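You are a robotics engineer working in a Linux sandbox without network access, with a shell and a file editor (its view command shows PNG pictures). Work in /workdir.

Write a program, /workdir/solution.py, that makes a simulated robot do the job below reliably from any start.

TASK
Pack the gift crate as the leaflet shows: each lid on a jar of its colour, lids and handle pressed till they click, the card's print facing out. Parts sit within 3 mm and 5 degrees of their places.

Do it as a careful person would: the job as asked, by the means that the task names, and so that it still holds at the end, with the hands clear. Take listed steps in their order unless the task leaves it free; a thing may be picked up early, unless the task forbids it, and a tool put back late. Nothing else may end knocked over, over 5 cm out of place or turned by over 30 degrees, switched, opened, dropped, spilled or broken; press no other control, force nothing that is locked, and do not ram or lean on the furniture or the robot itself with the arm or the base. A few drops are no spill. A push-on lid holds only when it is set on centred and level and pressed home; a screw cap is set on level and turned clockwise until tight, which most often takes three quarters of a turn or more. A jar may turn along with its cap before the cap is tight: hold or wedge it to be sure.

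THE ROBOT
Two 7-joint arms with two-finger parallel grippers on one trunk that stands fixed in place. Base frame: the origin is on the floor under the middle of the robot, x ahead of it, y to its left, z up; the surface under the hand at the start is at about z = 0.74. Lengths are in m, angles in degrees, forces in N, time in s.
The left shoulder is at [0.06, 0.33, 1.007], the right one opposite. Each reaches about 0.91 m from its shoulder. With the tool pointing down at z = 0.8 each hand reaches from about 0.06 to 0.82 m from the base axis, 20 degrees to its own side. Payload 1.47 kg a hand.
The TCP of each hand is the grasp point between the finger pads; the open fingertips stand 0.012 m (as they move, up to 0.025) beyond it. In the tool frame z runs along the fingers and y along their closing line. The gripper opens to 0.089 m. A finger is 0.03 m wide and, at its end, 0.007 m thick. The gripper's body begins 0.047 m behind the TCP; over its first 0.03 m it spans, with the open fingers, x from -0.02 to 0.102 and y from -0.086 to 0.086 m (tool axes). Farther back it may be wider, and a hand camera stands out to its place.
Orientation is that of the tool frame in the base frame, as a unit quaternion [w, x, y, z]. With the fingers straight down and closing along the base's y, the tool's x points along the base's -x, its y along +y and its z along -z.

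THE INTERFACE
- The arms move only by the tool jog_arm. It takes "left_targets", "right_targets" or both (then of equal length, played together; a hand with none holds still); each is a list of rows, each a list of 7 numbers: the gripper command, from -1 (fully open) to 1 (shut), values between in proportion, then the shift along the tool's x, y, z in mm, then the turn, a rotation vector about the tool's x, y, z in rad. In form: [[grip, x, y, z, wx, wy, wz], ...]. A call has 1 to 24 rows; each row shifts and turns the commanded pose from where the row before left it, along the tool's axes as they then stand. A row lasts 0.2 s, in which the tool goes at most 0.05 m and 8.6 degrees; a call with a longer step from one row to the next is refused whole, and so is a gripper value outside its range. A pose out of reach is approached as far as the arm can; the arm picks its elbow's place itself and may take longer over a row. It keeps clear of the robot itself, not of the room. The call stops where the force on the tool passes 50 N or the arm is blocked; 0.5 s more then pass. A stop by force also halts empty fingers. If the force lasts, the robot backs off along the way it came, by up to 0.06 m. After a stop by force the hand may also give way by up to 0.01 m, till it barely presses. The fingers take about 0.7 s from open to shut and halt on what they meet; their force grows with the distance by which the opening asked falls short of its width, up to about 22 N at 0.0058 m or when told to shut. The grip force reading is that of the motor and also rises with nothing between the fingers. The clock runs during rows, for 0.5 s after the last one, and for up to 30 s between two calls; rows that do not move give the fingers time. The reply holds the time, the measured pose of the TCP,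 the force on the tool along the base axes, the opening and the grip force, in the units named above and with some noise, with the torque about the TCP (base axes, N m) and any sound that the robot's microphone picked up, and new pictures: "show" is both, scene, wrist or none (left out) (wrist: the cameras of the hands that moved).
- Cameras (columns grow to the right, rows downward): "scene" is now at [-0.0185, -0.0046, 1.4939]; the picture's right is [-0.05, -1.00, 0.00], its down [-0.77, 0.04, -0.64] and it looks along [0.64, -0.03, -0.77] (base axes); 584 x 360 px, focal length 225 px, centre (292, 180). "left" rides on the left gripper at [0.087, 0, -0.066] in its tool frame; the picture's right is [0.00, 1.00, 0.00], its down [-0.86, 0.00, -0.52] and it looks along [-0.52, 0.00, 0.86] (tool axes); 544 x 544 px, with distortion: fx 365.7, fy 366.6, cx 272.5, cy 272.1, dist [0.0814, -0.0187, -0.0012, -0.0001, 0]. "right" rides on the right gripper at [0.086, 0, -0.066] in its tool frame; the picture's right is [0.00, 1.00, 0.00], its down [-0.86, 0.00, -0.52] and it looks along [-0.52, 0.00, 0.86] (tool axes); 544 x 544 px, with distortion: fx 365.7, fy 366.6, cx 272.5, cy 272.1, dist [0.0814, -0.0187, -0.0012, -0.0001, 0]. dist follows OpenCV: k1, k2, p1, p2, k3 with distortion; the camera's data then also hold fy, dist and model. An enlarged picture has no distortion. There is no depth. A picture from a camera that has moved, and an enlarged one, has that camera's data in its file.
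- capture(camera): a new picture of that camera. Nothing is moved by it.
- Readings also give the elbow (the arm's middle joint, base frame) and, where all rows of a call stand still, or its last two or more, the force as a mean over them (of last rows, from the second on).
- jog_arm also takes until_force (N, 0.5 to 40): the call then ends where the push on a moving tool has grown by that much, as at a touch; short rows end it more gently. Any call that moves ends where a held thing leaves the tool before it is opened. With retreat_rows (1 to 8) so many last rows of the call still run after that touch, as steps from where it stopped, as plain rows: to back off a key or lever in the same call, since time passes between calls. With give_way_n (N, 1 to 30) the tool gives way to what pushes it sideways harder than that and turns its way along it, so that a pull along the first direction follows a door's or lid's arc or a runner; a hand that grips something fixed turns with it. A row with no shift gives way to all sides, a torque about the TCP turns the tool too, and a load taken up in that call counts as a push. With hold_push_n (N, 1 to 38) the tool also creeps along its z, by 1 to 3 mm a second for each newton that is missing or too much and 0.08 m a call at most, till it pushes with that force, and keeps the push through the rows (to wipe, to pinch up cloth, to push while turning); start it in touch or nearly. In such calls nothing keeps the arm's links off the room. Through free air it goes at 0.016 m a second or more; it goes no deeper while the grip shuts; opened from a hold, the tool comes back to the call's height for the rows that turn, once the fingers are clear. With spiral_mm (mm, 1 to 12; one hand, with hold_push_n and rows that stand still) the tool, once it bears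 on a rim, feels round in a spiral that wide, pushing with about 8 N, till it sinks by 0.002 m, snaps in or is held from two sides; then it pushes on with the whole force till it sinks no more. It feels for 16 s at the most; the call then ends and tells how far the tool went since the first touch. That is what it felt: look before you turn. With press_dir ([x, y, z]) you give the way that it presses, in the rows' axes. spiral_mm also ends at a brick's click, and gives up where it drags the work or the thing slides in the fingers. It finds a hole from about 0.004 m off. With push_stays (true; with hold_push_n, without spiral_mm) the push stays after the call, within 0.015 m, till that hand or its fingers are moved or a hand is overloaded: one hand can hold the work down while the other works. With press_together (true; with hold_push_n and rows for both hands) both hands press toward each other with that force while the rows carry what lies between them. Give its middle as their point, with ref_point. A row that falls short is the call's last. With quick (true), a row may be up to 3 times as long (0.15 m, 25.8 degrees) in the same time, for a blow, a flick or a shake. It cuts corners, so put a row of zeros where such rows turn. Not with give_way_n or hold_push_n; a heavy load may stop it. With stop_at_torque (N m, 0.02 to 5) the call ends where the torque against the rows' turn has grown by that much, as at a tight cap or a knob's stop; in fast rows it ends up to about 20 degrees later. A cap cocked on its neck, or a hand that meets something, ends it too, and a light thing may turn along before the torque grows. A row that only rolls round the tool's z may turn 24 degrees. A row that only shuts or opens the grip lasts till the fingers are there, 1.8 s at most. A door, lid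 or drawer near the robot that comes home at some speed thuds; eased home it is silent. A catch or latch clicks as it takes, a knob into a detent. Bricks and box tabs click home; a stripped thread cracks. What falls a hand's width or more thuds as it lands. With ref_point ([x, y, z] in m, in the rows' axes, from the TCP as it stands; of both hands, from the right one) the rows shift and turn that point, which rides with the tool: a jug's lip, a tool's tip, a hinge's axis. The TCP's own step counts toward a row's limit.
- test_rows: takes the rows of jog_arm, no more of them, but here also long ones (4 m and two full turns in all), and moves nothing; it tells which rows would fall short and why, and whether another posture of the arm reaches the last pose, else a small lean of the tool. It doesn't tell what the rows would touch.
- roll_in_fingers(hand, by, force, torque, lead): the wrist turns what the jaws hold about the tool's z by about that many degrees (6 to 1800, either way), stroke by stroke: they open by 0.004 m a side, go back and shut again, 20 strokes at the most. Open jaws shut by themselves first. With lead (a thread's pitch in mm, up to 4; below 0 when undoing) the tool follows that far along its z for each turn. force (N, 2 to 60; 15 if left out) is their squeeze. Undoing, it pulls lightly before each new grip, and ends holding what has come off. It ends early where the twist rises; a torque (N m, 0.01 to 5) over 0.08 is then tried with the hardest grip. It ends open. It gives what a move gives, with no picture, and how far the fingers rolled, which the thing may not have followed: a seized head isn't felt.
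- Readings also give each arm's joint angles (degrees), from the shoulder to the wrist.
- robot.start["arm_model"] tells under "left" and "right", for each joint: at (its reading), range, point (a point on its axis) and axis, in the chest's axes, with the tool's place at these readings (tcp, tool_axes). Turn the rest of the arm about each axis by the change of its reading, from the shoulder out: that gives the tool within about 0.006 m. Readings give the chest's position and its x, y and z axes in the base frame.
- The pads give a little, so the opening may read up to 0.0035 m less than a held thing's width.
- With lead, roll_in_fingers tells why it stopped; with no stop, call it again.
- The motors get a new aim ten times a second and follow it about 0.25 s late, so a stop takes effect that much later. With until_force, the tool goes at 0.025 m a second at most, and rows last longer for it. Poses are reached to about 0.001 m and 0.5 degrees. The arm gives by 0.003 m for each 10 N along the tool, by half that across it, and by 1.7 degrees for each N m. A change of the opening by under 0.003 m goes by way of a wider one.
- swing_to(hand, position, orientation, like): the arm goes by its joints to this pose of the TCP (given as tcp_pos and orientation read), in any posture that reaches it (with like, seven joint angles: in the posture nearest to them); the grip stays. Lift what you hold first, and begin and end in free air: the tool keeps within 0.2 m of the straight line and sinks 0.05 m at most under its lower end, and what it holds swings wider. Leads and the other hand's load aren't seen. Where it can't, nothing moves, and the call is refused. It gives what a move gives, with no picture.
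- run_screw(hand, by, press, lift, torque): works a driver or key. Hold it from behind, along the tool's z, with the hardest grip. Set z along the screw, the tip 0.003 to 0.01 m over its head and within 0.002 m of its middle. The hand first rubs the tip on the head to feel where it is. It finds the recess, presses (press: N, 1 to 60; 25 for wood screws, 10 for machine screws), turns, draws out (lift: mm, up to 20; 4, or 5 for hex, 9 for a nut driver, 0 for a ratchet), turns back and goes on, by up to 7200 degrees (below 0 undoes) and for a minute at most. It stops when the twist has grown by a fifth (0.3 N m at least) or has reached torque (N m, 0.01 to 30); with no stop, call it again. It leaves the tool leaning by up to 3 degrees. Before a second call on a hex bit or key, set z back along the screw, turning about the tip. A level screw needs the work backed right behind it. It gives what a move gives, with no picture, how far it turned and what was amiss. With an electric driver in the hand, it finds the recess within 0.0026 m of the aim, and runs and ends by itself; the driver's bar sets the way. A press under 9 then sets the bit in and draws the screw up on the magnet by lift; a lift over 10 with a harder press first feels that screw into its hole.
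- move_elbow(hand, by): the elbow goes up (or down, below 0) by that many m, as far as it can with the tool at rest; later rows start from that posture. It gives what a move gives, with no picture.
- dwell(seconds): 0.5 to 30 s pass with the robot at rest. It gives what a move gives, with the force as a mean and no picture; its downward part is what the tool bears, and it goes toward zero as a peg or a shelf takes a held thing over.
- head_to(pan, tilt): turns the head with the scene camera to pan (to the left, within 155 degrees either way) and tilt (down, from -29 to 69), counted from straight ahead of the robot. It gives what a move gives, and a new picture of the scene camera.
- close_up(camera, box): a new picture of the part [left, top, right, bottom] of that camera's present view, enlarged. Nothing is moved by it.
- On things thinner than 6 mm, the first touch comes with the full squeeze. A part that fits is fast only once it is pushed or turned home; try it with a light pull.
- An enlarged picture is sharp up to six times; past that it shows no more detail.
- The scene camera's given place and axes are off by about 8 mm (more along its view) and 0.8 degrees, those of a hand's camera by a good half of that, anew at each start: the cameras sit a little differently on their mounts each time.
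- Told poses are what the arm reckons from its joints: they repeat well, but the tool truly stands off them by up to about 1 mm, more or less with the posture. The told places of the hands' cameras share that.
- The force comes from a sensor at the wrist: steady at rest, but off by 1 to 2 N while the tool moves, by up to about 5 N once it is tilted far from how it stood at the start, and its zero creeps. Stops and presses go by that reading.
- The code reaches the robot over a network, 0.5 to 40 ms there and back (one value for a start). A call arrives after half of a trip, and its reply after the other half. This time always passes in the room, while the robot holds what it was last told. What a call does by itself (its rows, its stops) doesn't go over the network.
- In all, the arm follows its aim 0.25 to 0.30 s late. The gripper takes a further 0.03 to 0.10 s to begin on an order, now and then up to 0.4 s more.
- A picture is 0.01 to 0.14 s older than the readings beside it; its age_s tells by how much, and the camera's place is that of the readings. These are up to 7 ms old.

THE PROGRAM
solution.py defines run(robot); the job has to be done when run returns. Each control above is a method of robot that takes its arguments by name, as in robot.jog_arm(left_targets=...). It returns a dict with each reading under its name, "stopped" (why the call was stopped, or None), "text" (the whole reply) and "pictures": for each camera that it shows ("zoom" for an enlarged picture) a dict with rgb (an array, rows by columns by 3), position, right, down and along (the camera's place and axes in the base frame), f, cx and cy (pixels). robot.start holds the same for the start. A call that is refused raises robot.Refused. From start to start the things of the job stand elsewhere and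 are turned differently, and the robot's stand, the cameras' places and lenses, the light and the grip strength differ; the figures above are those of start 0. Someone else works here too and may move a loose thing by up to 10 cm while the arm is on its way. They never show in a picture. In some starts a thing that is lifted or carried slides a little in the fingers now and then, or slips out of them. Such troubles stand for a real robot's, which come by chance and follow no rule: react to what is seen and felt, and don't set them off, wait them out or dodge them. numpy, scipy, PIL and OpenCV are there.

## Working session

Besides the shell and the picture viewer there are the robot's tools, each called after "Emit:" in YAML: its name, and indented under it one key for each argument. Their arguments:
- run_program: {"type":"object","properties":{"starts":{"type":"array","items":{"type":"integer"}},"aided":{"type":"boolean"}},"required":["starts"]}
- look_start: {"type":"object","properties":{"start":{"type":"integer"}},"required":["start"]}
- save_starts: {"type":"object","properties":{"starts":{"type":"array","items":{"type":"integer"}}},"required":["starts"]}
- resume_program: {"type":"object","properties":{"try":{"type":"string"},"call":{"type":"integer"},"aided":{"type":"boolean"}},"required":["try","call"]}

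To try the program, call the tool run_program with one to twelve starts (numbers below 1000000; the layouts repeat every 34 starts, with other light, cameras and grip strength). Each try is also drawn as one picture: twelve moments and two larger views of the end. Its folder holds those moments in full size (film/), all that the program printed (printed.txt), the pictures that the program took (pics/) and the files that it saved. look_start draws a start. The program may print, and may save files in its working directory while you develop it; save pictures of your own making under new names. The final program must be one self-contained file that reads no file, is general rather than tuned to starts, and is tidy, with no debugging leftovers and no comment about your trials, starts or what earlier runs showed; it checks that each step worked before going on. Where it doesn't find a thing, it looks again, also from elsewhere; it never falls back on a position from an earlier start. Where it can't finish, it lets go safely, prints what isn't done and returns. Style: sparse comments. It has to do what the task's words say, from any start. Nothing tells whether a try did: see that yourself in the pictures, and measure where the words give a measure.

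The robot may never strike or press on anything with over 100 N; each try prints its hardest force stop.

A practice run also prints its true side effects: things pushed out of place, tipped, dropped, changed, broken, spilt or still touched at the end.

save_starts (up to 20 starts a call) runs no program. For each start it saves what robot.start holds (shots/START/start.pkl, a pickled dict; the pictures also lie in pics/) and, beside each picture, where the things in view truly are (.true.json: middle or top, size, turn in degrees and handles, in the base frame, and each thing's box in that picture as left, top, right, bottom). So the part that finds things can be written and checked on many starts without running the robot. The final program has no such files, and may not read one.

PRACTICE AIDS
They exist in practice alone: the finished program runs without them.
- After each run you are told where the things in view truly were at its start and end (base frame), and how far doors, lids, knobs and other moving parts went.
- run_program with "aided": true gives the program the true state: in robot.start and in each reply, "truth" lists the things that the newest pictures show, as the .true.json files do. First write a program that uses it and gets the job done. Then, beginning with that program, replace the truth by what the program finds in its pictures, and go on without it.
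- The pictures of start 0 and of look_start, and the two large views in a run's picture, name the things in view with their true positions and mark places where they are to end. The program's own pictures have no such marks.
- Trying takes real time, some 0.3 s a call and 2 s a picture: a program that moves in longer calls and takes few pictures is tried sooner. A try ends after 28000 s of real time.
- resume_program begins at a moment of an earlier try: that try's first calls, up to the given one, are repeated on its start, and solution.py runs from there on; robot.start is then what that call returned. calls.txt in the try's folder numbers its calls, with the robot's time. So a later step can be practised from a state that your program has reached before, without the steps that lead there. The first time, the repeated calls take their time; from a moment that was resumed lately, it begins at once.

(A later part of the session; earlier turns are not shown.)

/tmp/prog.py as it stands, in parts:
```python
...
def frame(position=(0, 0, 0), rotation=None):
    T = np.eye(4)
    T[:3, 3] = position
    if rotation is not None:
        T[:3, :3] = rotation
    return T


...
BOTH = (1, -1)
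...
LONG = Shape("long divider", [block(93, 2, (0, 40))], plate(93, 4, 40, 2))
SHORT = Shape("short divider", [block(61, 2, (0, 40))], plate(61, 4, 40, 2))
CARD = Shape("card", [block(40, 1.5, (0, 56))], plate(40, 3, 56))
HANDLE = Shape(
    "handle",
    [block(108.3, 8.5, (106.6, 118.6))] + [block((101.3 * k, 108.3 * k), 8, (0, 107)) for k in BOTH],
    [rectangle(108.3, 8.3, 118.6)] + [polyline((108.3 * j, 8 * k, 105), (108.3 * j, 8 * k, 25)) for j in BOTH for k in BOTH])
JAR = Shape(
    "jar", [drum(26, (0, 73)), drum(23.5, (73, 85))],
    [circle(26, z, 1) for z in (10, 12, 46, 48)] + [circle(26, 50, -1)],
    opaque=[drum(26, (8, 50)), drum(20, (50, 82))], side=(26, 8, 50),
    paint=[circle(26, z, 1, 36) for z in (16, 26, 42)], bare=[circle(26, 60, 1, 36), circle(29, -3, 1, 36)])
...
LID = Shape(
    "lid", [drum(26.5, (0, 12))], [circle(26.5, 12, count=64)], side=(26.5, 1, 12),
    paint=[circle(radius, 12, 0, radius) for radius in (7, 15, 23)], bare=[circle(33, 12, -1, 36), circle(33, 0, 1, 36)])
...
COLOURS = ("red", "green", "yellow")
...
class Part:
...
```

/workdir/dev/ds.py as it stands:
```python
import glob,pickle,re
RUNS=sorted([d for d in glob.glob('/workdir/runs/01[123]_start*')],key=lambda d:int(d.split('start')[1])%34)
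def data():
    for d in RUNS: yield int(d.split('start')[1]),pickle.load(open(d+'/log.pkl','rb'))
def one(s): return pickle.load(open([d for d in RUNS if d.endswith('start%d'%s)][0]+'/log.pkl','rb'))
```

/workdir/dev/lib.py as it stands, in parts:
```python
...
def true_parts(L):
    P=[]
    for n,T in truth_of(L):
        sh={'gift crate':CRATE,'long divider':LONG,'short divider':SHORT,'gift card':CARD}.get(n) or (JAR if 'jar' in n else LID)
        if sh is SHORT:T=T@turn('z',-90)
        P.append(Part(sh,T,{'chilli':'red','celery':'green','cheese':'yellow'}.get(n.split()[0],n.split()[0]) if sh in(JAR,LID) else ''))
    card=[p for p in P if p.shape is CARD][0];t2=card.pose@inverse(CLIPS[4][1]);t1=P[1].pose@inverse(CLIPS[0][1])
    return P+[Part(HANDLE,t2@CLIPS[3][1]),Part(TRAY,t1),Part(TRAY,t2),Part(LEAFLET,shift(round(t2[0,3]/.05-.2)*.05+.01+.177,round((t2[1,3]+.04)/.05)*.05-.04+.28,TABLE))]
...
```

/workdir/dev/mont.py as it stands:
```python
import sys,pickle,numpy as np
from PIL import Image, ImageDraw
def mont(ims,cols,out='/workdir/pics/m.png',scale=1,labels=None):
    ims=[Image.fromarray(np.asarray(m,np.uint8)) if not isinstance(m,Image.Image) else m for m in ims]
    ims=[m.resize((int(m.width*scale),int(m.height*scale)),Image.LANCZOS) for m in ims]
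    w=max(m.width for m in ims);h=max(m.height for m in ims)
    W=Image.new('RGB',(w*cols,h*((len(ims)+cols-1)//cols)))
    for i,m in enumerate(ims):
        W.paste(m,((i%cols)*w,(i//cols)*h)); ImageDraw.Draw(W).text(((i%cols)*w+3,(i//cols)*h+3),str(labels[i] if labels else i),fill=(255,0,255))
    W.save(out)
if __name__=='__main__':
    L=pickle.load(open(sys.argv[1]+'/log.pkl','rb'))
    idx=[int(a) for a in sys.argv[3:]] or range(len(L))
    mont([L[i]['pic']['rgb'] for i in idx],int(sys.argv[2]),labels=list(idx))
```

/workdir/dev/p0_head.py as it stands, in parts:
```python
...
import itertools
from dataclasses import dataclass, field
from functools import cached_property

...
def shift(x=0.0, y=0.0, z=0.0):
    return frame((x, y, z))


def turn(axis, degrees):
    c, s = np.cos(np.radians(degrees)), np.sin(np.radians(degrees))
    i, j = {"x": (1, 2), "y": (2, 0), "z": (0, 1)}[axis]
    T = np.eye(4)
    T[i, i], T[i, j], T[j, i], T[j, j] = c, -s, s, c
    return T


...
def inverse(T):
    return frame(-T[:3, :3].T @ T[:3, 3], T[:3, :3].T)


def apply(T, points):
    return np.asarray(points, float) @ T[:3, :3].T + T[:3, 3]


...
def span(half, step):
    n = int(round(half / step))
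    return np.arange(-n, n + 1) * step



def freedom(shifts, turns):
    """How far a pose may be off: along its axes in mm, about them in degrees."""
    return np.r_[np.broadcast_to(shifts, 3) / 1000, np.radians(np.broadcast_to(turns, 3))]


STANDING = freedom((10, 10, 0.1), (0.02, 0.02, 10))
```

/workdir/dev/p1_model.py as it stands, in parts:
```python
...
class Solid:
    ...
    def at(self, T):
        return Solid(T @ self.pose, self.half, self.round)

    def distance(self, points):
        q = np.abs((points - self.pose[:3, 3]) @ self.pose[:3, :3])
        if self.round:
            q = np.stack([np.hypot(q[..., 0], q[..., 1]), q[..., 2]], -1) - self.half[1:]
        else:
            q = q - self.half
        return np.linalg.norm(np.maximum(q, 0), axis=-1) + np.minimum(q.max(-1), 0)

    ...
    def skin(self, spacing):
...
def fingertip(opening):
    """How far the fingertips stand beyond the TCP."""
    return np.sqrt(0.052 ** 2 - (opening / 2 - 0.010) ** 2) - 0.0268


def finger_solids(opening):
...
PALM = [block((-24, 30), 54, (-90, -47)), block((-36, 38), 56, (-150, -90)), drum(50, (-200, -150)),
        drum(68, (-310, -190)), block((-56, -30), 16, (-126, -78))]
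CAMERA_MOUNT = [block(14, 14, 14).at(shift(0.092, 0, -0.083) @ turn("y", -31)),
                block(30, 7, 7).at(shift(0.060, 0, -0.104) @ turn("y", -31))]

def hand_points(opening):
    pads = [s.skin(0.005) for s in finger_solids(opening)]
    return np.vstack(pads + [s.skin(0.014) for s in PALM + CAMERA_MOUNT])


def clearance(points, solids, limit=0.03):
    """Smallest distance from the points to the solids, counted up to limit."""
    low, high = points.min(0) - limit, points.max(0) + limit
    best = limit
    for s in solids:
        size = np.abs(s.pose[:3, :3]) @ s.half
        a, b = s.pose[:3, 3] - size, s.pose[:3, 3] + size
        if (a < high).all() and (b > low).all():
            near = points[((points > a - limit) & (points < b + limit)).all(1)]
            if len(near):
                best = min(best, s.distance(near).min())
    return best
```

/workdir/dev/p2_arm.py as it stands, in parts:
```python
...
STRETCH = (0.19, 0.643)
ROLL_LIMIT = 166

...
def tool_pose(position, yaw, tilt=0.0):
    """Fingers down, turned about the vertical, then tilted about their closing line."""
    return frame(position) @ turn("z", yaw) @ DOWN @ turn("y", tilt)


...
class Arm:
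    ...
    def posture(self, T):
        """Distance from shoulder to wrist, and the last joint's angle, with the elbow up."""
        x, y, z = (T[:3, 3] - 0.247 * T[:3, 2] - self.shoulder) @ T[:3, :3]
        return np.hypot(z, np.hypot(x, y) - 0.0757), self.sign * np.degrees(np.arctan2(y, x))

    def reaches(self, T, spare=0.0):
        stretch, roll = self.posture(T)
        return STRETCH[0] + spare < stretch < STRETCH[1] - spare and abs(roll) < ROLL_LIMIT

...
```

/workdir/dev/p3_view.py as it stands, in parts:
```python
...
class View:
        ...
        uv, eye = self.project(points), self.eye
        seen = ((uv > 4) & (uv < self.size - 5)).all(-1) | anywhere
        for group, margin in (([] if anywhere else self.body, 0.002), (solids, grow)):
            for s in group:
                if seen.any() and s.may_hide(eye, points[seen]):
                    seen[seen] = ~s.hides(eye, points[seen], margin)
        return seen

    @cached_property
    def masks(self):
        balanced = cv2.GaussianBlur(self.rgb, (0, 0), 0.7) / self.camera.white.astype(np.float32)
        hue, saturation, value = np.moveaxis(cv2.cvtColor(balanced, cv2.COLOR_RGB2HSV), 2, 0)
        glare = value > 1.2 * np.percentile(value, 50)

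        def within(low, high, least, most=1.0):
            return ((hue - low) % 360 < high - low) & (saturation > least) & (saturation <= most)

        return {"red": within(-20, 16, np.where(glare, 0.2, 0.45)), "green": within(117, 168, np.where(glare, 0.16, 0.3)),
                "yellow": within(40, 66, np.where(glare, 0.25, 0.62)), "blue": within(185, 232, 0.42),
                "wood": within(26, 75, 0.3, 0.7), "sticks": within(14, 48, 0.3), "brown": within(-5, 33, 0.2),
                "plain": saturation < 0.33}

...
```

View /workdir/pics/m.png

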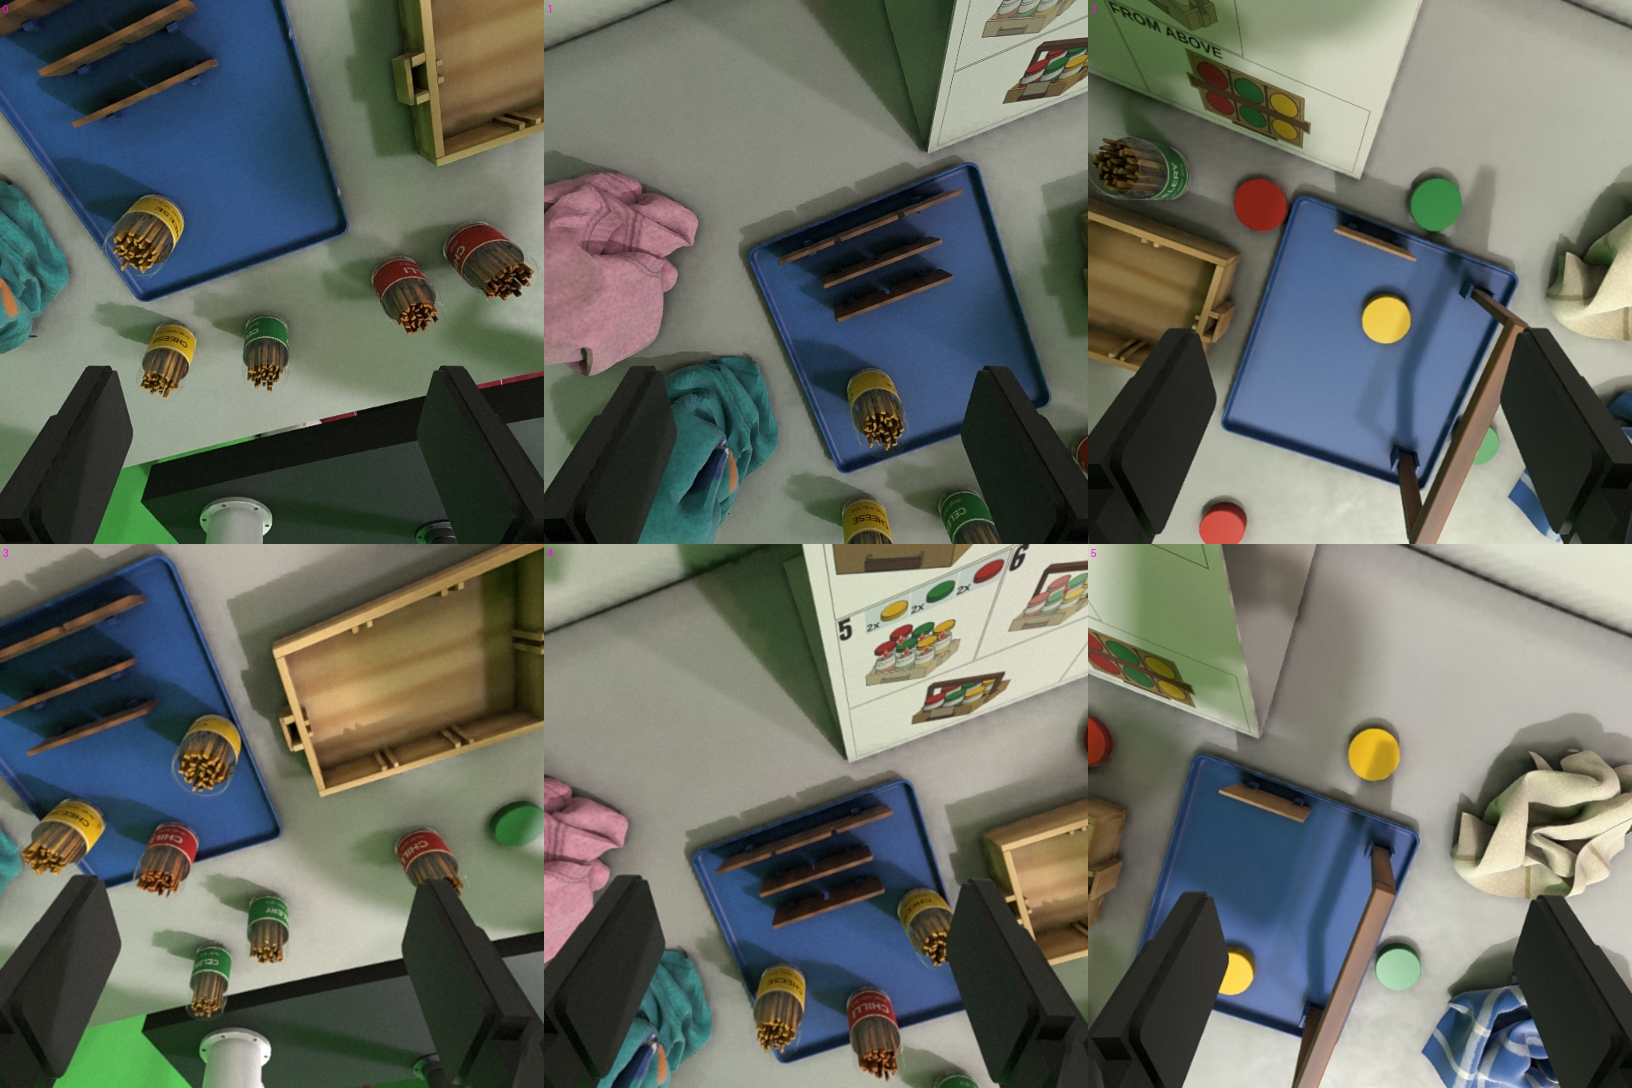

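View /workdir/pics/m2.png

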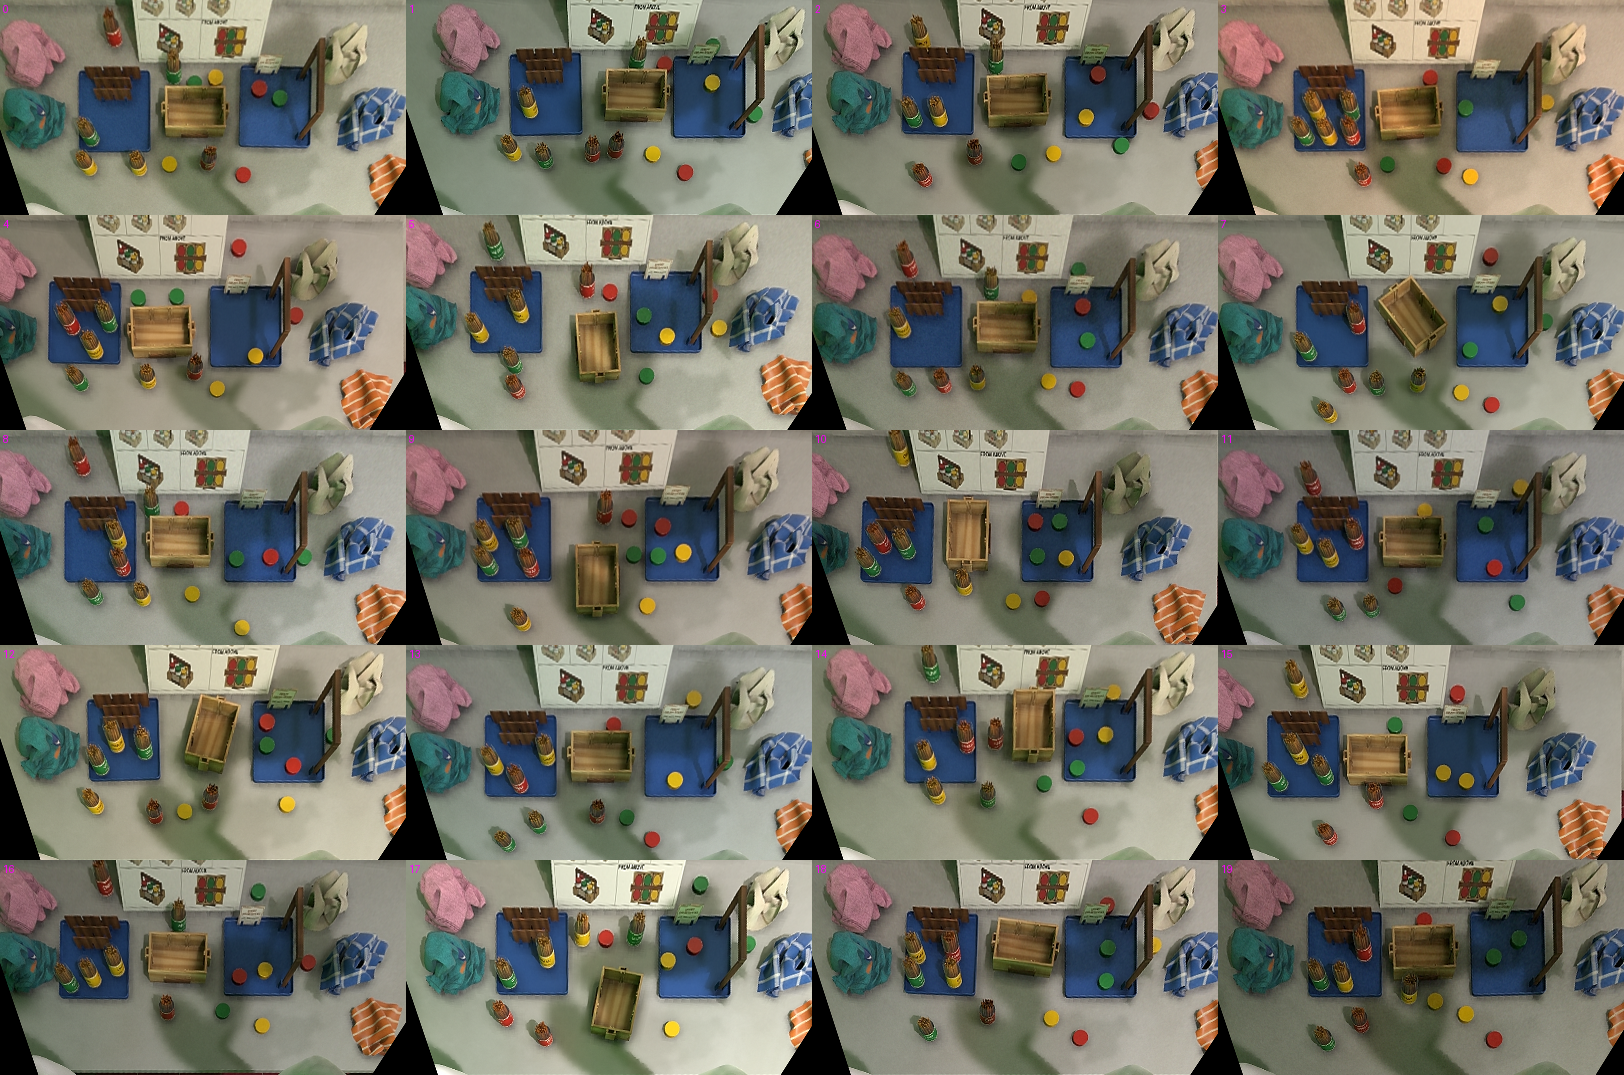

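```bash
cd /workdir/dev; cat xlib.py e2.py e3.py t5.py; ls ../runs; sed -n 1,12p ../runs/010*/calls.txt | cut -c1-220
```

```text
import numpy as np, pickle, time
from scipy.spatial.transform import Rotation as Rot
DOWN=np.diag([-1.,1,-1])
def rz(d): return Rot.from_euler('z',d,degrees=True).as_matrix()
def ry(d): return Rot.from_euler('y',d,degrees=True).as_matrix()
def rx(d): return Rot.from_euler('x',d,degrees=True).as_matrix()
def ori(yaw,tilt=0,roll=0): return rz(yaw)@DOWN@ry(tilt)@rx(roll)
class X:
    def __init__(s,robot):
        s.r=robot; s.last=dict(robot.start); s.grip={'left':-1,'right':-1}; s.log=[]
    def upd(s,r):
        s.last.update({k:v for k,v in r.items() if k!='pictures'}); return r
    def pose(s,h):
        q=s.last[h+'_orientation']
        return np.array(s.last[h+'_tcp_pos']),Rot.from_quat([q[1],q[2],q[3],q[0]]).as_matrix()
    def rows(s,h,p,R,step=.045,turn=8):
        p0,R0=s.pose(h); p=np.array(p,float)
        w=Rot.from_matrix(R0.T@R).as_rotvec()
        n=int(max(1,np.ceil(np.linalg.norm(p-p0)/step),np.ceil(np.degrees(np.linalg.norm(w))/turn)))
        return [[s.grip[h],*((R0@Rot.from_rotvec(w*i/n).as_matrix()).T@(p-p0)/n*1000),*(w/n)] for i in range(n)]
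    def go(s,h,p,R,step=.045,turn=8,**k):
        rows=[[float(x) for x in r] for r in s.rows(h,p,R,step,turn)]
        for i in range(0,len(rows),24):
            r=s.upd(s.r.jog_arm(**{h+'_targets':rows[i:i+24]},**k))
            if r['stopped']: break
        p1,R1=s.pose(h)
        print(h,'go',np.round(p,4),'err',np.round((p1-p)*1000,1),np.round(np.degrees(Rot.from_matrix(R1@R.T).as_rotvec()),2),(r['stopped'] or '')[:20],'j4',r[h+'_joint angles'][3],r[h+'_contact_force'],[l for l in extra(r)[0] if 'allow' not in l and not l.startswith('stopped')])
        return r
    def g(s,h,v,n=1):
        s.grip[h]=v
        r=s.upd(s.r.jog_arm(**{h+'_targets':[[v,0,0,0,0,0,0]]*n}))
        print(h,'grip',v,r[h+'_width'],r[h+'_finger_force'],r[h+'_contact_force'],'t',r['t']); return r
    def pic(s,h,box=None,tag=''):
        r=s.r.close_up(camera=h,box=box) if box else s.r.capture(camera=h)
        P=r['pictures']['zoom' if box else h]
        s.log.append(dict(h=h,tag=tag,pic=P,state={k:v for k,v in s.last.items() if k not in('pictures','arm_model','text')},text=r['text'],truth=r.get('truth')))
        return r
    def save(s): pickle.dump(s.log,open('log.pkl','wb'))
def swing(x,h,p,R):
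    s=1 if h=='right' else -1
    S=np.array([.06,-.33*s,1.007]);d=np.array(p)-.247*R[:,2]-S;u=d-R[:,2]*(d@R[:,2]);u/=np.linalg.norm(u)
    j7=s*np.degrees(np.arctan2(-u@R[:,1],u@R[:,0]))
    like=[s*np.degrees(np.arctan2(d[1],d[0])),20,0,90,0,75,j7]
    q=Rot.from_matrix(R).as_quat()
    r=x.upd(x.r.swing_to(hand=h,position=list(map(float,p)),orientation=[float(q[3]),*map(float,q[:3])],like=list(map(float,like))))
    print(h,'swing',np.round(like),r[h+'_joint angles'],r[h+'_tcp_pos'],r['stopped'],r['t'])
def extra(r):
    return [l for l in r['text'].split('\n') if not l.startswith(('left_','right_','chest','head','t:'))],[k for k in r if not k.startswith(('left_','right_','chest','head'))]
def reach(h,p,R):
    S=np.array([.06,.33 if h=='left' else -.33,1.007]);d=np.array(p)-.247*R[:,2]-S;a=d@R[:,2]
    return round(float(np.hypot(a,np.sqrt(d@d-a*a)-.0757)),4)
def fm(x,h,tag=''):
    r=x.upd(x.r.dwell(seconds=.5));print('   F',tag,r[h+'_contact_force'],r[h+'_moment'],r[h+'_width'],r[h+'_finger_force'])
def run(robot):
    x=X(robot)
    h='right'
    x.go(h,[.45,-.35,1.03],ori(-20))
    h='left'
    x.go(h,[.64,.22,.90],ori(20)); x.pic(h)
    x.go(h,[.66,.22,.88],ori(0,-20)); x.pic(h)
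    x.go(h,[.68,.22,.89],ori(90,0)); x.pic(h)
    x.go(h,[.68,.22,.89],ori(160,0)); x.pic(h)
    x.go(h,[.58,-.06,.93],ori(160,0)); x.pic(h)
    x.go(h,[.58,-.06,.93],ori(90,0)); x.pic(h)
    x.go(h,[.58,-.06,.93],ori(0,0)); x.pic(h)
    x.go(h,[.42,.14,.90],ori(90,0)); x.pic(h)
    x.go(h,[.367,.16,.85],ori(90,-35)); x.pic(h)
    x.pic(h,[150,150,390,390])
    x.go(h,[.42,.14,1.0],ori(90,0))
    h='right'
    x.go(h,[.60,-.42,.98],ori(-90,0)); x.pic(h)
    x.go(h,[.62,-.42,.93],ori(-90,-20)); x.pic(h)
    x.go(h,[.62,-.45,.98],ori(-150,0)); x.pic(h)
    x.go(h,[.60,-.45,.98],ori(-20,0)); x.pic(h)
    x.go(h,[.68,-.304,.86],ori(-20,0)); x.pic(h)
    x.go(h,[.72,-.304,.88],ori(-90,0)); x.pic(h)
    x.go(h,[.60,-.3,1.0],ori(-160,0))
    x.go(h,[.42,-.18,.98],ori(-270,0))
    x.go(h,[.42,-.18,.98],ori(-270,-45));x.pic(h)
    x.g('left',0.0);x.pic(h)
    x.g('left',1);x.pic(h)
    x.go('left',[.42,.14,1.0],ori(0,0));x.pic(h)
    x.g('left',-0.2);x.pic(h)
    x.g('left',-1);x.pic(h)
    x.save()
def run(robot):
    x=X(robot)
    swing(x,'right',[.35,-.5,1.05],ori(-90))
    h='left'
    swing(x,h,[.6,.22,.98],ori(90))
    x.g(h,.55)
    x.go(h,[.728,.22,.83],ori(90))
    for i in range(3):
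        r=x.upd(robot.dwell(seconds=.5));print(r[h+'_tcp_pos'],r[h+'_orientation'])
    for i in range(3):
        r=x.go(h,[.728,.22,.83],ori(90))
        r=x.upd(robot.dwell(seconds=.5));print(r[h+'_tcp_pos'],r[h+'_orientation'])
    x.pic(h,tag='above long')
    x.go(h,[.728,.22,.795],ori(90),step=.01,until_force=4)
    x.g(h,1);x.pic(h,tag='gripped')
    x.go(h,[.728,.22,.83],ori(90),step=.01)
    x.go(h,[.728,.22,.90],ori(90));x.pic(h,tag='lifted')
    x.go(h,[.5936,-.06,.90],ori(90));x.pic(h)
    x.go(h,[.5936,-.06,.845],ori(90));x.go(h,[.5936,-.06,.845],ori(90));x.pic(h)
    for z in (.834,.825,.81,.792):
        r=x.go(h,[.5936,-.06,z],ori(90),step=.004,until_force=6);print(extra(r))
    x.pic(h)
    x.g(h,.6);x.go(h,[.5936,-.06,.87],ori(90));x.pic(h)
    # fingertip reach
    x.go(h,[.44,.1,.90],ori(60))
    for w in(1,.55,0,-.2,-.5,-.75,-1):
        x.g(h,w);x.go(h,[.44,.1,.77],ori(60))
        r=x.go(h,[.44,.1,.745],ori(60),step=.002,until_force=3)
        x.go(h,[.44,.1,.78],ori(60))
    print(extra(r))
    x.go(h,[.44,.1,.93],ori(60))
    x.go(h,[.654,.24,.93],ori(90));x.g(h,.55)
    x.go(h,[.654,.243,.83],ori(90));x.go(h,[.654,.243,.795],ori(90),step=.01,until_force=4);x.g(h,1)
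    x.go(h,[.654,.243,.90],ori(90),step=.02);x.pic(h)
    x.go(h,[.5936-.023,-.028,.90],ori(180));x.go(h,[.5936-.023,-.028,.845],ori(180));x.go(h,[.5936-.023,-.028,.845],ori(180));x.pic(h)
    for z in (.834,.825,.81,.792):
        r=x.go(h,[.5936-.023,-.028,z],ori(180),step=.004,until_force=6)
    x.g(h,.6);x.go(h,[.5936-.023,-.028,.90],ori(180));x.pic(h)
    x.save()
from lib import *
out=pickle.load(open('cal.pkl','rb'))
for s,L in data():
    cams,V=views_of(L);tr=truth_of(L);t=time.time();v=V[0]
    c=[locate(CRATE,T,[v],(),.02,8,freedom((10,10,8),(.5,.5,10))) for T in patches(v,'wood',.03,(.105,.073),range(0,180,6),2)]
    d=inverse(tr[0][1])@c[0][0]
    line=f'{s} crate {np.round([x[1] for x in c],2)} {np.round(d[:2,3]*1e3)} {wrap(2*heading(d))/2:.1f}'
    cams['scene'].error=out[s]['scene']
    tt=[locate(TRAY,T,[v],(),.02,6) for T in patches(v,'blue',.008,(.14,.125),range(-90,90,6),3)]
    ref=[tr[1][1]@inverse(CLIPS[0][1]),[T for n,T in tr if 'card' in n][0]@inverse(CLIPS[4][1])]
    for T,q in tt:
        d=min((inverse(r)@T for r in ref),key=lambda d:np.linalg.norm(d[:2,3]));line+=f' | tray {q:.2f} {np.round(d[:2,3]*1e3)} {heading(d):.1f}'
    T,q=search(LEAFLET,shift(.82,-.05,TABLE),[v],(),.12,.25,0,span(4,2));T,q2,n=fit(LEAFLET,T,[v])
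    print(line,f'| leaflet {q:.2f} {q2:.2f} {T[:2,3].round(3)} {heading(T):.1f}',f'{time.time()-t:.1f}s')
002_start1
003_start1
004_start11
005_start11
006_start11
007_start18
008_start18
009_start11
010_start11
011_start14
012_start0
012_start1
012_start2
012_start3
012_start4
012_start5
012_start6
012_start7
012_start8
012_start9
013_start44
013_start45
013_start46
013_start47
013_start49
013_start50
013_start51
013_start52
013_start53
1 3.2 s swing_to
2 5.5 s swing_to
3 6.9 s jog_arm
4 9.3 s jog_arm
5 10.3 s dwell
6 11.3 s dwell
7 12.3 s dwell
8 13.9 s jog_arm
9 14.9 s dwell
10 15.7 s jog_arm
11 16.7 s dwell
12 17.5 s jog_arm
```

```bash
cd /workdir/dev; python - <<'E'
import re
s=open('p0_head.py').read()
s=s.replace("from dataclasses import dataclass, field\nfrom functools import cached_property","from dataclasses import dataclass\nfrom functools import cache, cached_property").replace("* step\n\n\n\ndef freedom","* step\n\n\ndef freedom")
open('p0_head.py','w').write(s)
s=open('p1_model.py').read()
s=s.replace('''def hand_points(opening):
    pads = [s.skin(0.005) for s in finger_solids(opening)]
    return np.vstack(pads + [s.skin(0.014) for s in PALM + CAMERA_MOUNT])
''','''def hand_solids(T, opening):
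    return [s.at(T) for s in finger_solids(opening) + PALM + CAMERA_MOUNT]


@cache
def hand_points(*openings):
    fingers = [s.skin(0.005) for opening in openings for s in finger_solids(opening)]
    return np.vstack(fingers + [s.skin(0.014) for s in PALM + CAMERA_MOUNT])
''')
s=s.replace('''    def distance(self, points):''','''    @cached_property
    def bounds(self):
        size = np.abs(self.pose[:3, :3]) @ self.half
        return self.pose[:3, 3] - size, self.pose[:3, 3] + size

    def distance(self, points):''')
s=s[:s.index('def clearance')]+'''def clearance(points, solids, limit=0.03):
    """Smallest distance from the points to the solids, counted up to limit."""
    points = points[points[:, 2] < max((s.bounds[1][2] for s in solids), default=0) + limit]
    low, high = points.min(0, initial=9) - limit, points.max(0, initial=-9) + limit
    best = limit
    for s in solids:
        a, b = s.bounds
        if (a < high).all() and (b > low).all():
            near = points[points[:, 2] < b[2] + limit]
            best = min(best, s.distance(near).min(initial=limit))
    return best
'''
open('p1_model.py','w').write(s)
s=open('p2_arm.py').read()
s=s.replace("ROLL_LIMIT = 166","ROLL_LIMIT = 150")
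open('p2_arm.py','w').write(s)
E
cat > p7_plan.py <<'E'


# ---------------------------------------------------------------- planning

@dataclass
class Handling:
    """How a kind of part is taken. A grip is the tool's pose in the part's axes, with its cost."""
    width: float
    approach: float
    release: float
    spins: tuple
    rise_out: float
    rise_in: float
    grips: list
    leans: tuple = (0,)


def grip_at(point, inset, width, tilt, yaw=0):
    """The tool's pose with the point (mm) between the pads, inset mm behind their tips."""
    return tool_pose(np.divide(point, 1000), yaw, tilt) @ shift(z=inset / 1000 - fingertip(width))


def edge_grips(height, width, offsets, yaws=(0,)):
    """Grips on a top edge. Their cost grows with the tilt and with the offset along the edge."""
    return [((tilt / 14) ** 2 + cost, grip_at((k * offset, 0, height), 0, width, tilt, yaw))
            for offset, cost in offsets for k in BOTH[:1 + (offset > 0)] for tilt in span(30, 10) for yaw in yaws]


def lid_grip(tilt):
    """The pads' lowest corner stands just above the lid's underside."""
    slant = np.radians(abs(tilt))
    from_corner = min(15, 2.5 / max(np.sin(slant), 0.01))
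    pose = grip_at((0, 0, 1.7 + from_corner * np.sin(slant)), 0, 0.0525, tilt)
    return pose @ shift(x=np.sign(tilt) * (15 - from_corner) / 1000)


ANY_SPIN = tuple(np.arange(0, 360, 7.5))
TILTS = (0, 7, -7, 14, -14, 21, -21, 28, -28, 35, -35, 42, -42, 49, -49)
LEANS = (0, 3.5, -3.5, 7, -7)
HANDLING = {
    LONG: Handling(0.004, 0.018, 0.014, (0, 180), 0.02, 0.05, edge_grips(24, 0.004, ((12, 0), (55, 2))), LEANS),
    SHORT: Handling(0.004, 0.018, 0.014, (0, 180), 0.02, 0.05, edge_grips(24, 0.004, ((26, 0), (38, 1))), LEANS),
    CARD: Handling(0.003, 0.018, 0.011, (0,), 0.02, 0.06, edge_grips(43, 0.003, ((0, 0), (29, 0.5)), (0, 180)), LEANS),
    HANDLE: Handling(0.018, 0.036, 0.030, (0, 180), 0.03, 0.06, edge_grips(99, 0.018, ((0, 0), (55, 3)))),
    JAR: Handling(0.0515, 0.070, 0.062, ANY_SPIN, 0.04, 0.095,
                  [((tilt / 10) ** 2, grip_at((0, 0, 61), 11, 0.0515, tilt)) for tilt in TILTS]),
    LID: Handling(0.0525, 0.068, 0.062, ANY_SPIN, 0.03, 0.03, [((tilt / 8) ** 2, lid_grip(tilt)) for tilt in TILTS])}
NO_WAY = np.inf, None
DETOUR = 9
MEETING = shift(0.42, 0, 0.87) @ turn("z", 90)


def easiest(arm, poses, rise, points, solids):
    """Of tool poses with their costs, the one that is best in reach and in the clear."""
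    options = []
    for cost, T in poses:
        stretch, roll = arm.posture(T)
        stretch = max(stretch, arm.posture(shift(z=rise) @ T)[0])
        if STRETCH[0] < stretch < STRETCH[1] and abs(roll) < ROLL_LIMIT:
            options.append((cost + max(0, stretch - 0.615) / 0.015 + (roll / 130) ** 4, T))
    best = NO_WAY
    for cost, T in sorted(options, key=lambda option: option[0]):
        if cost >= best[0]:
            break
        gap = clearance(apply(T, points), solids, 0.012)
        cost += 0.012 / gap - 1 if gap > 0.0015 else np.inf
        if cost < best[0]:
            best = cost, T
    return best


def above(solids, pose):
    """The solids that stand higher than a part's underside and near it."""
    near = pose[:3, 3] + [[-0.35, -0.35, 0.001], [0.35, 0.35, 1]]
    return [s for s in solids if (s.bounds[1] > near[0]).all() and (s.bounds[0] < near[1]).all()]


def taking(arm, shape, pose, grip, solids):
    way, pivot = HANDLING[shape], shift(z=grip[2, 3] - 0.018)
    poses = [(abs(lean) / 2, pose @ turn("z", spin) @ pivot @ turn("x", lean) @ inverse(pivot) @ grip)
             for spin in way.spins for lean in way.leans]
    return easiest(arm, poses, way.rise_out, hand_points(way.approach, way.width), above(solids, pose))


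def putting(arm, shape, pose, grip, solids):
    way = HANDLING[shape]
    poses = [(0, pose @ turn("z", spin) @ grip) for spin in way.spins]
    return easiest(arm, poses, way.rise_in, hand_points(way.release, way.width), above(solids, pose))


def handover(giver, taker, shape, grip, endings):
    """Cost, the part's pose and the taker's grip for passing a part on; endings are grips that reach its place."""
    way, best = HANDLING[shape], NO_WAY
    pose = MEETING @ turn("z", 0 if grip[0, 3] * giver.sign > 0 else 180)
    if not giver.reaches(pose @ grip):
        return best
    hand = hand_solids(pose @ grip, way.release)
    for cost, other in sorted(endings, key=lambda ending: ending[0]):
        for flipped in (turn("z", spin) @ other for spin in way.spins if cost < best[0]):
            if flipped[0, 3] * grip[0, 3] < 0 and taker.reaches(pose @ flipped):
                gap = clearance(apply(pose @ flipped, hand_points(way.approach)), hand, 0.05)
                if gap > 0.02 and cost + 0.05 / gap < best[0]:
                    best = cost + 0.05 / gap, (pose, flipped)
    return best


def endings_of(arm, shape, goal, solids):
    """The cost of setting a part on its place with each of its grips."""
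    return [(cost + putting(arm, shape, goal, grip, solids)[0] if cost < DETOUR else np.inf, grip)
            for cost, grip in HANDLING[shape].grips]


def plan_pick(arms, part, goal, solids):
    """Cost, and the arm, grip and tool pose that take a part so that it gets to the goal most easily."""
    endings = {arm: endings_of(arm, part.shape, goal, solids) for arm in arms}
    last = min(cost for arm in arms for cost, _ in endings[arm])
    best = NO_WAY
    for direct in (True, False):
        for arm, other in (arms, arms[::-1]):
            for (own, grip), (ending, _) in zip(HANDLING[part.shape].grips, endings[arm]):
                rest = ending if direct else own + DETOUR + last
                if rest < best[0]:
                    cost, T = taking(arm, part.shape, part.pose, grip, solids)
                    if not direct and not part.shape.side and cost + rest < best[0]:
                        rest += handover(arm, other, part.shape, grip, endings[other])[0] - last
                    if cost + rest < best[0]:
                        best = cost + rest, (arm, grip, T, direct)
    return best
E
cat > t8.py <<'E'
from lib import *
class FR:
    start={'arm_model':{'left':{'point':[[.06,.33,0]]},'right':{'point':[[.06,-.33,0]]}}}
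rd={'chest position':[0,0,1.007],'left_orientation':[0,0,1,0],'right_orientation':[0,0,1,0],'left_tcp_pos':[.4,.2,1],'right_tcp_pos':[.4,-.2,1]}
arms=[Arm(FR,s,rd) for s in('left','right')]
def desc(arm,grip,T,direct):
    tilt=np.degrees(np.arcsin(grip[0,2]))
    return f"{arm.side[0]}{tilt:.0f}{'' if direct else '*'}"
for s in [int(a) for a in sys.argv[1:]] or [int(d.split('start')[1]) for d in RUNS]:
    L=one(s);P=true_parts(L);C=P[0].pose;t=time.time();out=[]
    steps=[(LONG,'',shift(0,0,.007))]+[(SHORT,'',shift(k*.032,0,.007)@turn('z',90)) for k in BOTH]
    cells=[(c,shift(u,v,.007)) for c,u in zip(COLOURS,(-.064,0,.064)) for v in(-.032,.032)]
    cells.sort(key=lambda c:-np.linalg.norm((C@c[1])[:2,3]-arms[0].shoulder[:2]))
    steps+=[(JAR,c,T) for c,T in cells]+[(LID,c,T@shift(z=.076)) for c,T in cells]+[(HANDLE,'',shift(z=.0158)),(CARD,'',shift(0,-.0712,.012))]
    for sh,c,pl in steps:
        cand=[p for p in P if p.shape is sh and p.colour==c and p.place is None]
        if not cand:
            P.append(Part(sh,C@pl,c,place=pl));continue
        res=[(plan_pick(arms,p,C@pl,[x for q in P if q is not p for x in q.solids]),p) for p in cand]
        (cost,plan),p=min(res,key=lambda r:r[0][0])
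        out.append(f"{sh.name[0].upper()}:{desc(*plan)}({cost:.0f})" if plan else f"{sh.name}:NONE")
        p.pose=C@pl;p.place=pl
    print(s,' '.join(out),f'{time.time()-t:.0f}s',flush=True)
E
python t8.py
```

```text
0 L:l0(0) S:l0(0) S:l0(0) J:r0(0) J:l-7(1) J:l0(1) J:r0(0) J:l-7(4) J:l-28(12) L:r0(3) L:r0(4) L:r0(3) L:r0(5) L:r0(3) H:r0(0) card:NONE 14s
1 L:l-20(8) S:l-20(4) S:l-20(3) J:r-7(1) J:r0(0) J:r-14(3) J:r0(0) J:r-7(3) J:r0(1) L:r0(3) L:r7(4) L:r0(3) L:r-21(11) L:r0(6) H:r0(0) card:NONE 10s
2 L:l-10(6) S:l-10(1) S:l0(2) J:r-7(1) J:l-14(3) J:l-21(6) J:r0(0) J:r-14(6) J:l0(1) L:r0(3) L:r0(3) L:r0(3) L:r0(4) L:r0(3) H:r0(0) card:NONE 12s
3 L:l0(0) S:l0(1) S:l0(0) J:r-7(1) J:l0(1) J:l0(0) J:l0(0) J:l0(1) J:l0(1) L:r0(3) L:l0(3) L:l0(3) L:r0(4) L:r0(4) H:r0(0) card:NONE 14s
4 L:l0(0) S:l0(1) S:l0(1) J:r0(0) J:l0(0) J:l0(0) J:l0(0) J:l0(1) J:l0(1) L:l0(3) L:l0(3) L:r-7(4) L:l-7(5) L:r-42*(43) H:r0(0) card:NONE 14s
5 L:l0(3) S:l0(1) S:l0(1) J:r0(0) J:r-14(3) J:l0(0) J:l0(0) J:l-28(12) J:l0(1) L:r-7(4) L:r7(4) L:l0(3) L:r0(3) L:r0(3) H:r0(0) card:NONE 14s
6 L:l0(0) S:l0(0) S:l0(0) J:r0(0) J:l-7(1) J:l0(1) J:r0(0) J:r-7(4) J:l-14(4) L:r0(3) L:r0(3) L:r0(3) L:r14(10) L:r0(3) H:r0(0) card:NONE 14s
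7 L:l0(0) S:l0(0) S:l0(0) J:r-7(1) J:r0(0) J:r0(0) J:l0(1) J:l0(1) J:l0(1) L:r-7(4) L:r0(3) L:r0(3) L:r-28*(25) L:r0(5) H:r0(0) card:NONE 12s
8 L:l0(0) S:l0(0) S:l0(1) J:r0(0) J:l0(0) J:l0(0) J:l0(0) J:l0(2) J:l-28(11) L:r0(3) L:r0(3) L:r-7(5) L:r7(4) L:r14(7) H:r0(0) card:NONE 15s
9 L:l0(0) S:l0(1) S:l0(1) J:l0(0) J:l0(0) J:l0(0) J:r0(0) J:l0(1) J:l0(1) L:l0(3) L:r0(3) L:r0(3) L:r0(3) L:r0(3) H:r0(0) card:NONE 13s
44 L:l0(0) S:l0(1) S:l10(3) J:l-7(1) J:l-42*(29) J:l0(0) J:l0(1) J:r0(0) J:l0(1) L:l0(4) L:r0(3) L:r-7(4) L:r0(3) L:r0(4) H:r-10(1) card:NONE 14s
45 L:l0(0) S:l0(0) S:l0(0) J:l-7(2) J:r0(0) J:l0(1) J:l0(0) J:l0(1) J:l-7(4) L:r0(4) L:r0(3) L:r0(3) L:r0(3) L:r0(3) H:r0(0) card:NONE 12s
46 L:l-10(5) S:l-10(2) S:l20*(18) J:r-7(1) J:r-7(2) J:r-7(1) J:l-14(5) J:r-7(1) J:l0(2) L:r0(4) L:r-7(6) L:r0(3) L:r7(4) L:r0(3) H:r0(0) card:NONE 12s
47 L:l0(0) S:l0(0) S:l0(0) J:r-7(1) J:r0(0) J:l0(1) J:r0(0) J:l0(1) J:l0(1) L:r0(3) L:r0(3) L:r0(3) L:r7(4) L:r0(4) H:r0(0) card:NONE 13s
14 L:l-20(7) S:l20*(17) S:l-20(4) J:r-7(2) J:r-14(4) J:r0(0) J:l-35*(24) J:r0(0) J:r-7(2) lid:NONE L:r0(3) L:r-14(12) L:r0(3) L:r0(4) H:r0(0) card:NONE 18s
49 L:l0(0) S:l0(1) S:l0(2) J:l0(0) J:l0(0) J:l-21(6) J:l0(0) J:l0(1) J:r0(1) L:r0(3) L:r0(3) L:l0(3) L:l-7(5) L:r21(14) H:r0(0) card:NONE 15s
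50 L:l0(2) S:l0(1) S:l0(1) J:l-7(2) J:l-7(1) J:l0(0) J:l0(0) J:l-21(8) J:l-35*(24) L:r0(3) L:r-7(4) L:r-7(5) L:r-35*(33) L:r0(3) H:r0(0) card:NONE 12s
51 L:l0(5) S:l0(1) S:l0(2) J:r0(0) J:l0(0) J:l0(0) J:r0(1) J:l0(0) J:l-7(4) L:r0(3) L:r-7(4) L:r0(3) L:r-42*(42) L:r0(3) H:r0(0) card:NONE 14s
52 L:l-20(10) S:l-20(3) S:l-10(2) J:r0(1) J:r0(1) J:l-21(6) J:r-7(1) J:l-14(4) J:l-7(3) L:r0(3) L:r0(5) L:r-7(4) L:r7(4) L:r-21(11) H:r0(0) card:NONE 8s
53 L:l-10(4) S:l-10(1) S:l0(1) J:r0(0) J:r0(0) J:r-7(1) J:r-7(1) J:l-7(2) J:l0(1) L:r0(3) L:r0(3) L:r0(4) L:r14(7) L:r-7(7) H:r0(0) card:NONE 11s
```

```bash
cd /workdir/dev; sed -i 's/edge_grips(43, 0.003, ((0, 0), (29, 0.5)), (0, 180))/edge_grips(46, 0.003, ((0, 0), (31, 0.5)), (0, 180))/' p7_plan.py
cat > t2.py <<'E'
exec(open('t8.py').read().split('for s in [')[0])
for s in (14,4,51,50,7,52,49,1):
    L=one(s);P=true_parts(L)
    p=max((p for p in P if p.shape is LID),key=lambda p:p.pose[0,3])
    keep=[q for q in P if q is not p and q.shape not in(JAR,LID,LONG,SHORT)]
    print(s,p.pose[:2,3],[(q.shape.name,q.pose[:2,3].round(3).tolist()) for q in keep if q.shape in(CARD,HANDLE,LEAFLET)])
    for tilt in range(-7,-64,-7):
        row=[]
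        for spin in range(-90,91,5):
            T=frame(p.pose[:3,3])@turn('z',spin+180)@lid_grip(tilt)
            if arms[1].posture(T)[0]<.645:
                g=[(clearance(apply(T,hand_points(.064,.0525)),q.solids),q.shape.name[:2]) for q in keep]
                row.append((round(min(g)[0]*1e3,1),min(g)[1],spin))
        if row: print('   ',tilt,[tuple(map(str,r)) for r in sorted(row)[::-1][:3]])
E
python t2.py | tr -d "'"
```

```text
14 [ 0.831 -0.435] [(card, [0.787, -0.354]), (handle, [0.663, -0.476]), (leaflet, [0.837, -0.11])]
4 [ 0.889 -0.218] [(card, [0.732, -0.204]), (handle, [0.61, -0.328]), (leaflet, [0.787, 0.04])]
51 [ 0.914 -0.411] [(card, [0.782, -0.354]), (handle, [0.66, -0.478]), (leaflet, [0.837, -0.11])]
50 [ 0.899 -0.29 ] [(card, [0.782, -0.254]), (handle, [0.66, -0.378]), (leaflet, [0.837, -0.01])]
7 [ 0.857 -0.335] [(card, [0.732, -0.304]), (handle, [0.61, -0.428]), (leaflet, [0.787, -0.06])]
52 [ 0.839 -0.412] [(card, [0.782, -0.354]), (handle, [0.66, -0.478]), (leaflet, [0.837, -0.11])]
49 [ 0.831 -0.22 ] [(card, [0.732, -0.204]), (handle, [0.61, -0.328]), (leaflet, [0.787, 0.04])]
1 [ 0.837 -0.452] [(card, [0.782, -0.404]), (handle, [0.66, -0.528]), (leaflet, [0.837, -0.16])]
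```

```bash
cd /workdir/dev; sed -i "s/spin+180/spin/" t2.py; python t2.py | tr -d "'"
```

```text
14 [ 0.831 -0.435] [(card, [0.787, -0.354]), (handle, [0.663, -0.476]), (leaflet, [0.837, -0.11])]
    -14 [(-2.3, ha, -5), (-2.6, ha, 0), (-3.9, ha, -15)]
    -21 [(0.5, ha, -25), (-1.8, ha, -5), (-2.0, ha, -20)]
    -28 [(-2.5, tr, 40), (-2.5, ha, 45), (-2.5, ha, 15)]
    -35 [(-2.6, tr, -50), (-2.6, tr, -60), (-2.7, tr, -65)]
    -42 [(-2.0, tr, 40), (-2.4, tr, -50), (-2.7, tr, -70)]
    -49 [(-2.1, tr, -35), (-2.4, tr, -50), (-2.7, ha, -30)]
    -56 [(-1.9, tr, -30), (-2.3, tr, -35), (-2.5, tr, -50)]
    -63 [(-2.3, tr, -25), (-2.4, tr, 50), (-2.5, tr, -30)]
4 [ 0.889 -0.218] [(card, [0.732, -0.204]), (handle, [0.61, -0.328]), (leaflet, [0.787, 0.04])]
    -35 [(-1.5, le, 30), (-6.2, le, 25), (-10.6, le, 20)]
    -42 [(6.6, le, 40), (5.7, le, 35), (2.4, le, 30)]
    -49 [(0.4, ha, 45), (-1.0, ha, 40), (-2.3, ha, 25)]
    -56 [(-2.8, ha, 50), (-3.3, ha, 35), (-3.3, ha, 25)]
    -63 [(-3.3, ha, 40), (-3.3, ha, 25), (-4.1, ha, 35)]
51 [ 0.914 -0.411] [(card, [0.782, -0.354]), (handle, [0.66, -0.478]), (leaflet, [0.837, -0.11])]
    -42 [(1.4, tr, 0), (-0.3, tr, 5), (-0.8, tr, 10)]
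    -49 [(-1.5, tr, 0), (-1.6, tr, -5), (-1.6, tr, -10)]
    -56 [(-1.8, tr, -5), (-1.8, tr, -10), (-1.8, tr, -15)]
    -63 [(-1.6, tr, -5), (-1.6, tr, -10), (-1.6, tr, -15)]
50 [ 0.899 -0.29 ] [(card, [0.782, -0.254]), (handle, [0.66, -0.378]), (leaflet, [0.837, -0.01])]
    -35 [(13.9, tr, 20), (12.2, ca, 15), (2.1, ca, 10)]
    -42 [(6.1, ha, 15), (2.9, ha, 20), (2.5, ca, 10)]
    -49 [(-1.5, tr, 5), (-1.5, tr, 0), (-1.5, tr, -5)]
    -56 [(-0.9, ca, 0), (-1.1, le, -10), (-1.4, ca, -5)]
    -63 [(-1.6, tr, 0), (-1.6, tr, -5), (-1.6, tr, -10)]
7 [ 0.857 -0.335] [(card, [0.732, -0.304]), (handle, [0.61, -0.428]), (leaflet, [0.787, -0.06])]
    -21 [(4.5, le, 20), (-0.1, le, 15), (-3.4, le, 10)]
    -28 [(21.8, le, 40), (21.1, le, 35), (19.0, le, 30)]
    -35 [(22.1, tr, 50), (18.2, tr, 45), (14.8, tr, 40)]
    -42 [(12.9, tr, 55), (7.4, tr, 50), (3.7, tr, 45)]
    -49 [(8.2, ha, 55), (0.8, tr, 50), (-1.5, tr, 10)]
    -56 [(2.4, ha, 55), (-1.2, ca, 5), (-1.4, ca, 0)]
    -63 [(1.1, ha, 55), (-1.6, tr, 5), (-1.6, tr, 0)]
52 [ 0.839 -0.412] [(card, [0.782, -0.354]), (handle, [0.66, -0.478]), (leaflet, [0.837, -0.11])]
    -21 [(13.2, ca, -15), (13.0, ha, -10), (13.0, ca, -20)]
    -28 [(5.4, ca, -15), (5.1, ha, -25), (4.9, ca, -40)]
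    -35 [(1.9, ca, -30), (-0.0, ca, -35), (0.0, ca, -45)]
    -42 [(-0.4, ca, -30), (-0.8, ca, 0), (-0.8, ca, -50)]
    -49 [(-1.5, tr, -20), (-1.5, tr, -25), (-1.5, tr, -30)]
    -56 [(0.2, ca, -30), (-0.5, ca, -25), (-1.1, ca, -20)]
    -63 [(-1.6, tr, -15), (-1.6, tr, -20), (-1.6, tr, -25)]
49 [ 0.831 -0.22 ] [(card, [0.732, -0.204]), (handle, [0.61, -0.328]), (leaflet, [0.787, 0.04])]
    -14 [(-2.6, le, 10)]
    -21 [(9.1, le, 50), (7.8, le, 45), (6.8, le, 40)]
    -28 [(12.6, le, 60), (10.7, le, 55), (9.1, le, 50)]
    -35 [(11.5, le, 55), (11.4, ca, 65), (11.3, ca, 60)]
    -42 [(8.1, ca, 70), (4.8, ha, 65), (4.2, le, 20)]
    -49 [(5.9, ca, 70), (-0.4, ha, 65), (-1.5, tr, 60)]
    -56 [(5.8, ca, 70), (0.5, ca, 0), (-1.0, ca, 10)]
    -63 [(6.4, ca, 70), (-1.1, ha, 65), (-1.6, tr, 5)]
1 [ 0.837 -0.452] [(card, [0.782, -0.404]), (handle, [0.66, -0.528]), (leaflet, [0.837, -0.16])]
    -21 [(9.6, ca, -15), (9.2, ca, -5), (8.7, ca, -10)]
    -28 [(3.6, ca, -5), (3.6, ca, -10), (3.6, ca, -15)]
    -35 [(0.2, ca, 5), (0.2, ca, -45), (0.1, ca, -35)]
    -42 [(-0.1, ca, -30), (-0.9, ca, -5), (-0.9, ca, -20)]
    -49 [(-1.5, tr, 5), (-1.5, tr, 0), (-1.5, tr, -5)]
    -56 [(-1.1, ca, -30), (-1.3, ca, -25), (-1.4, ca, -20)]
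    -63 [(-1.6, tr, -10), (-1.6, tr, -15), (-1.6, tr, -20)]
```

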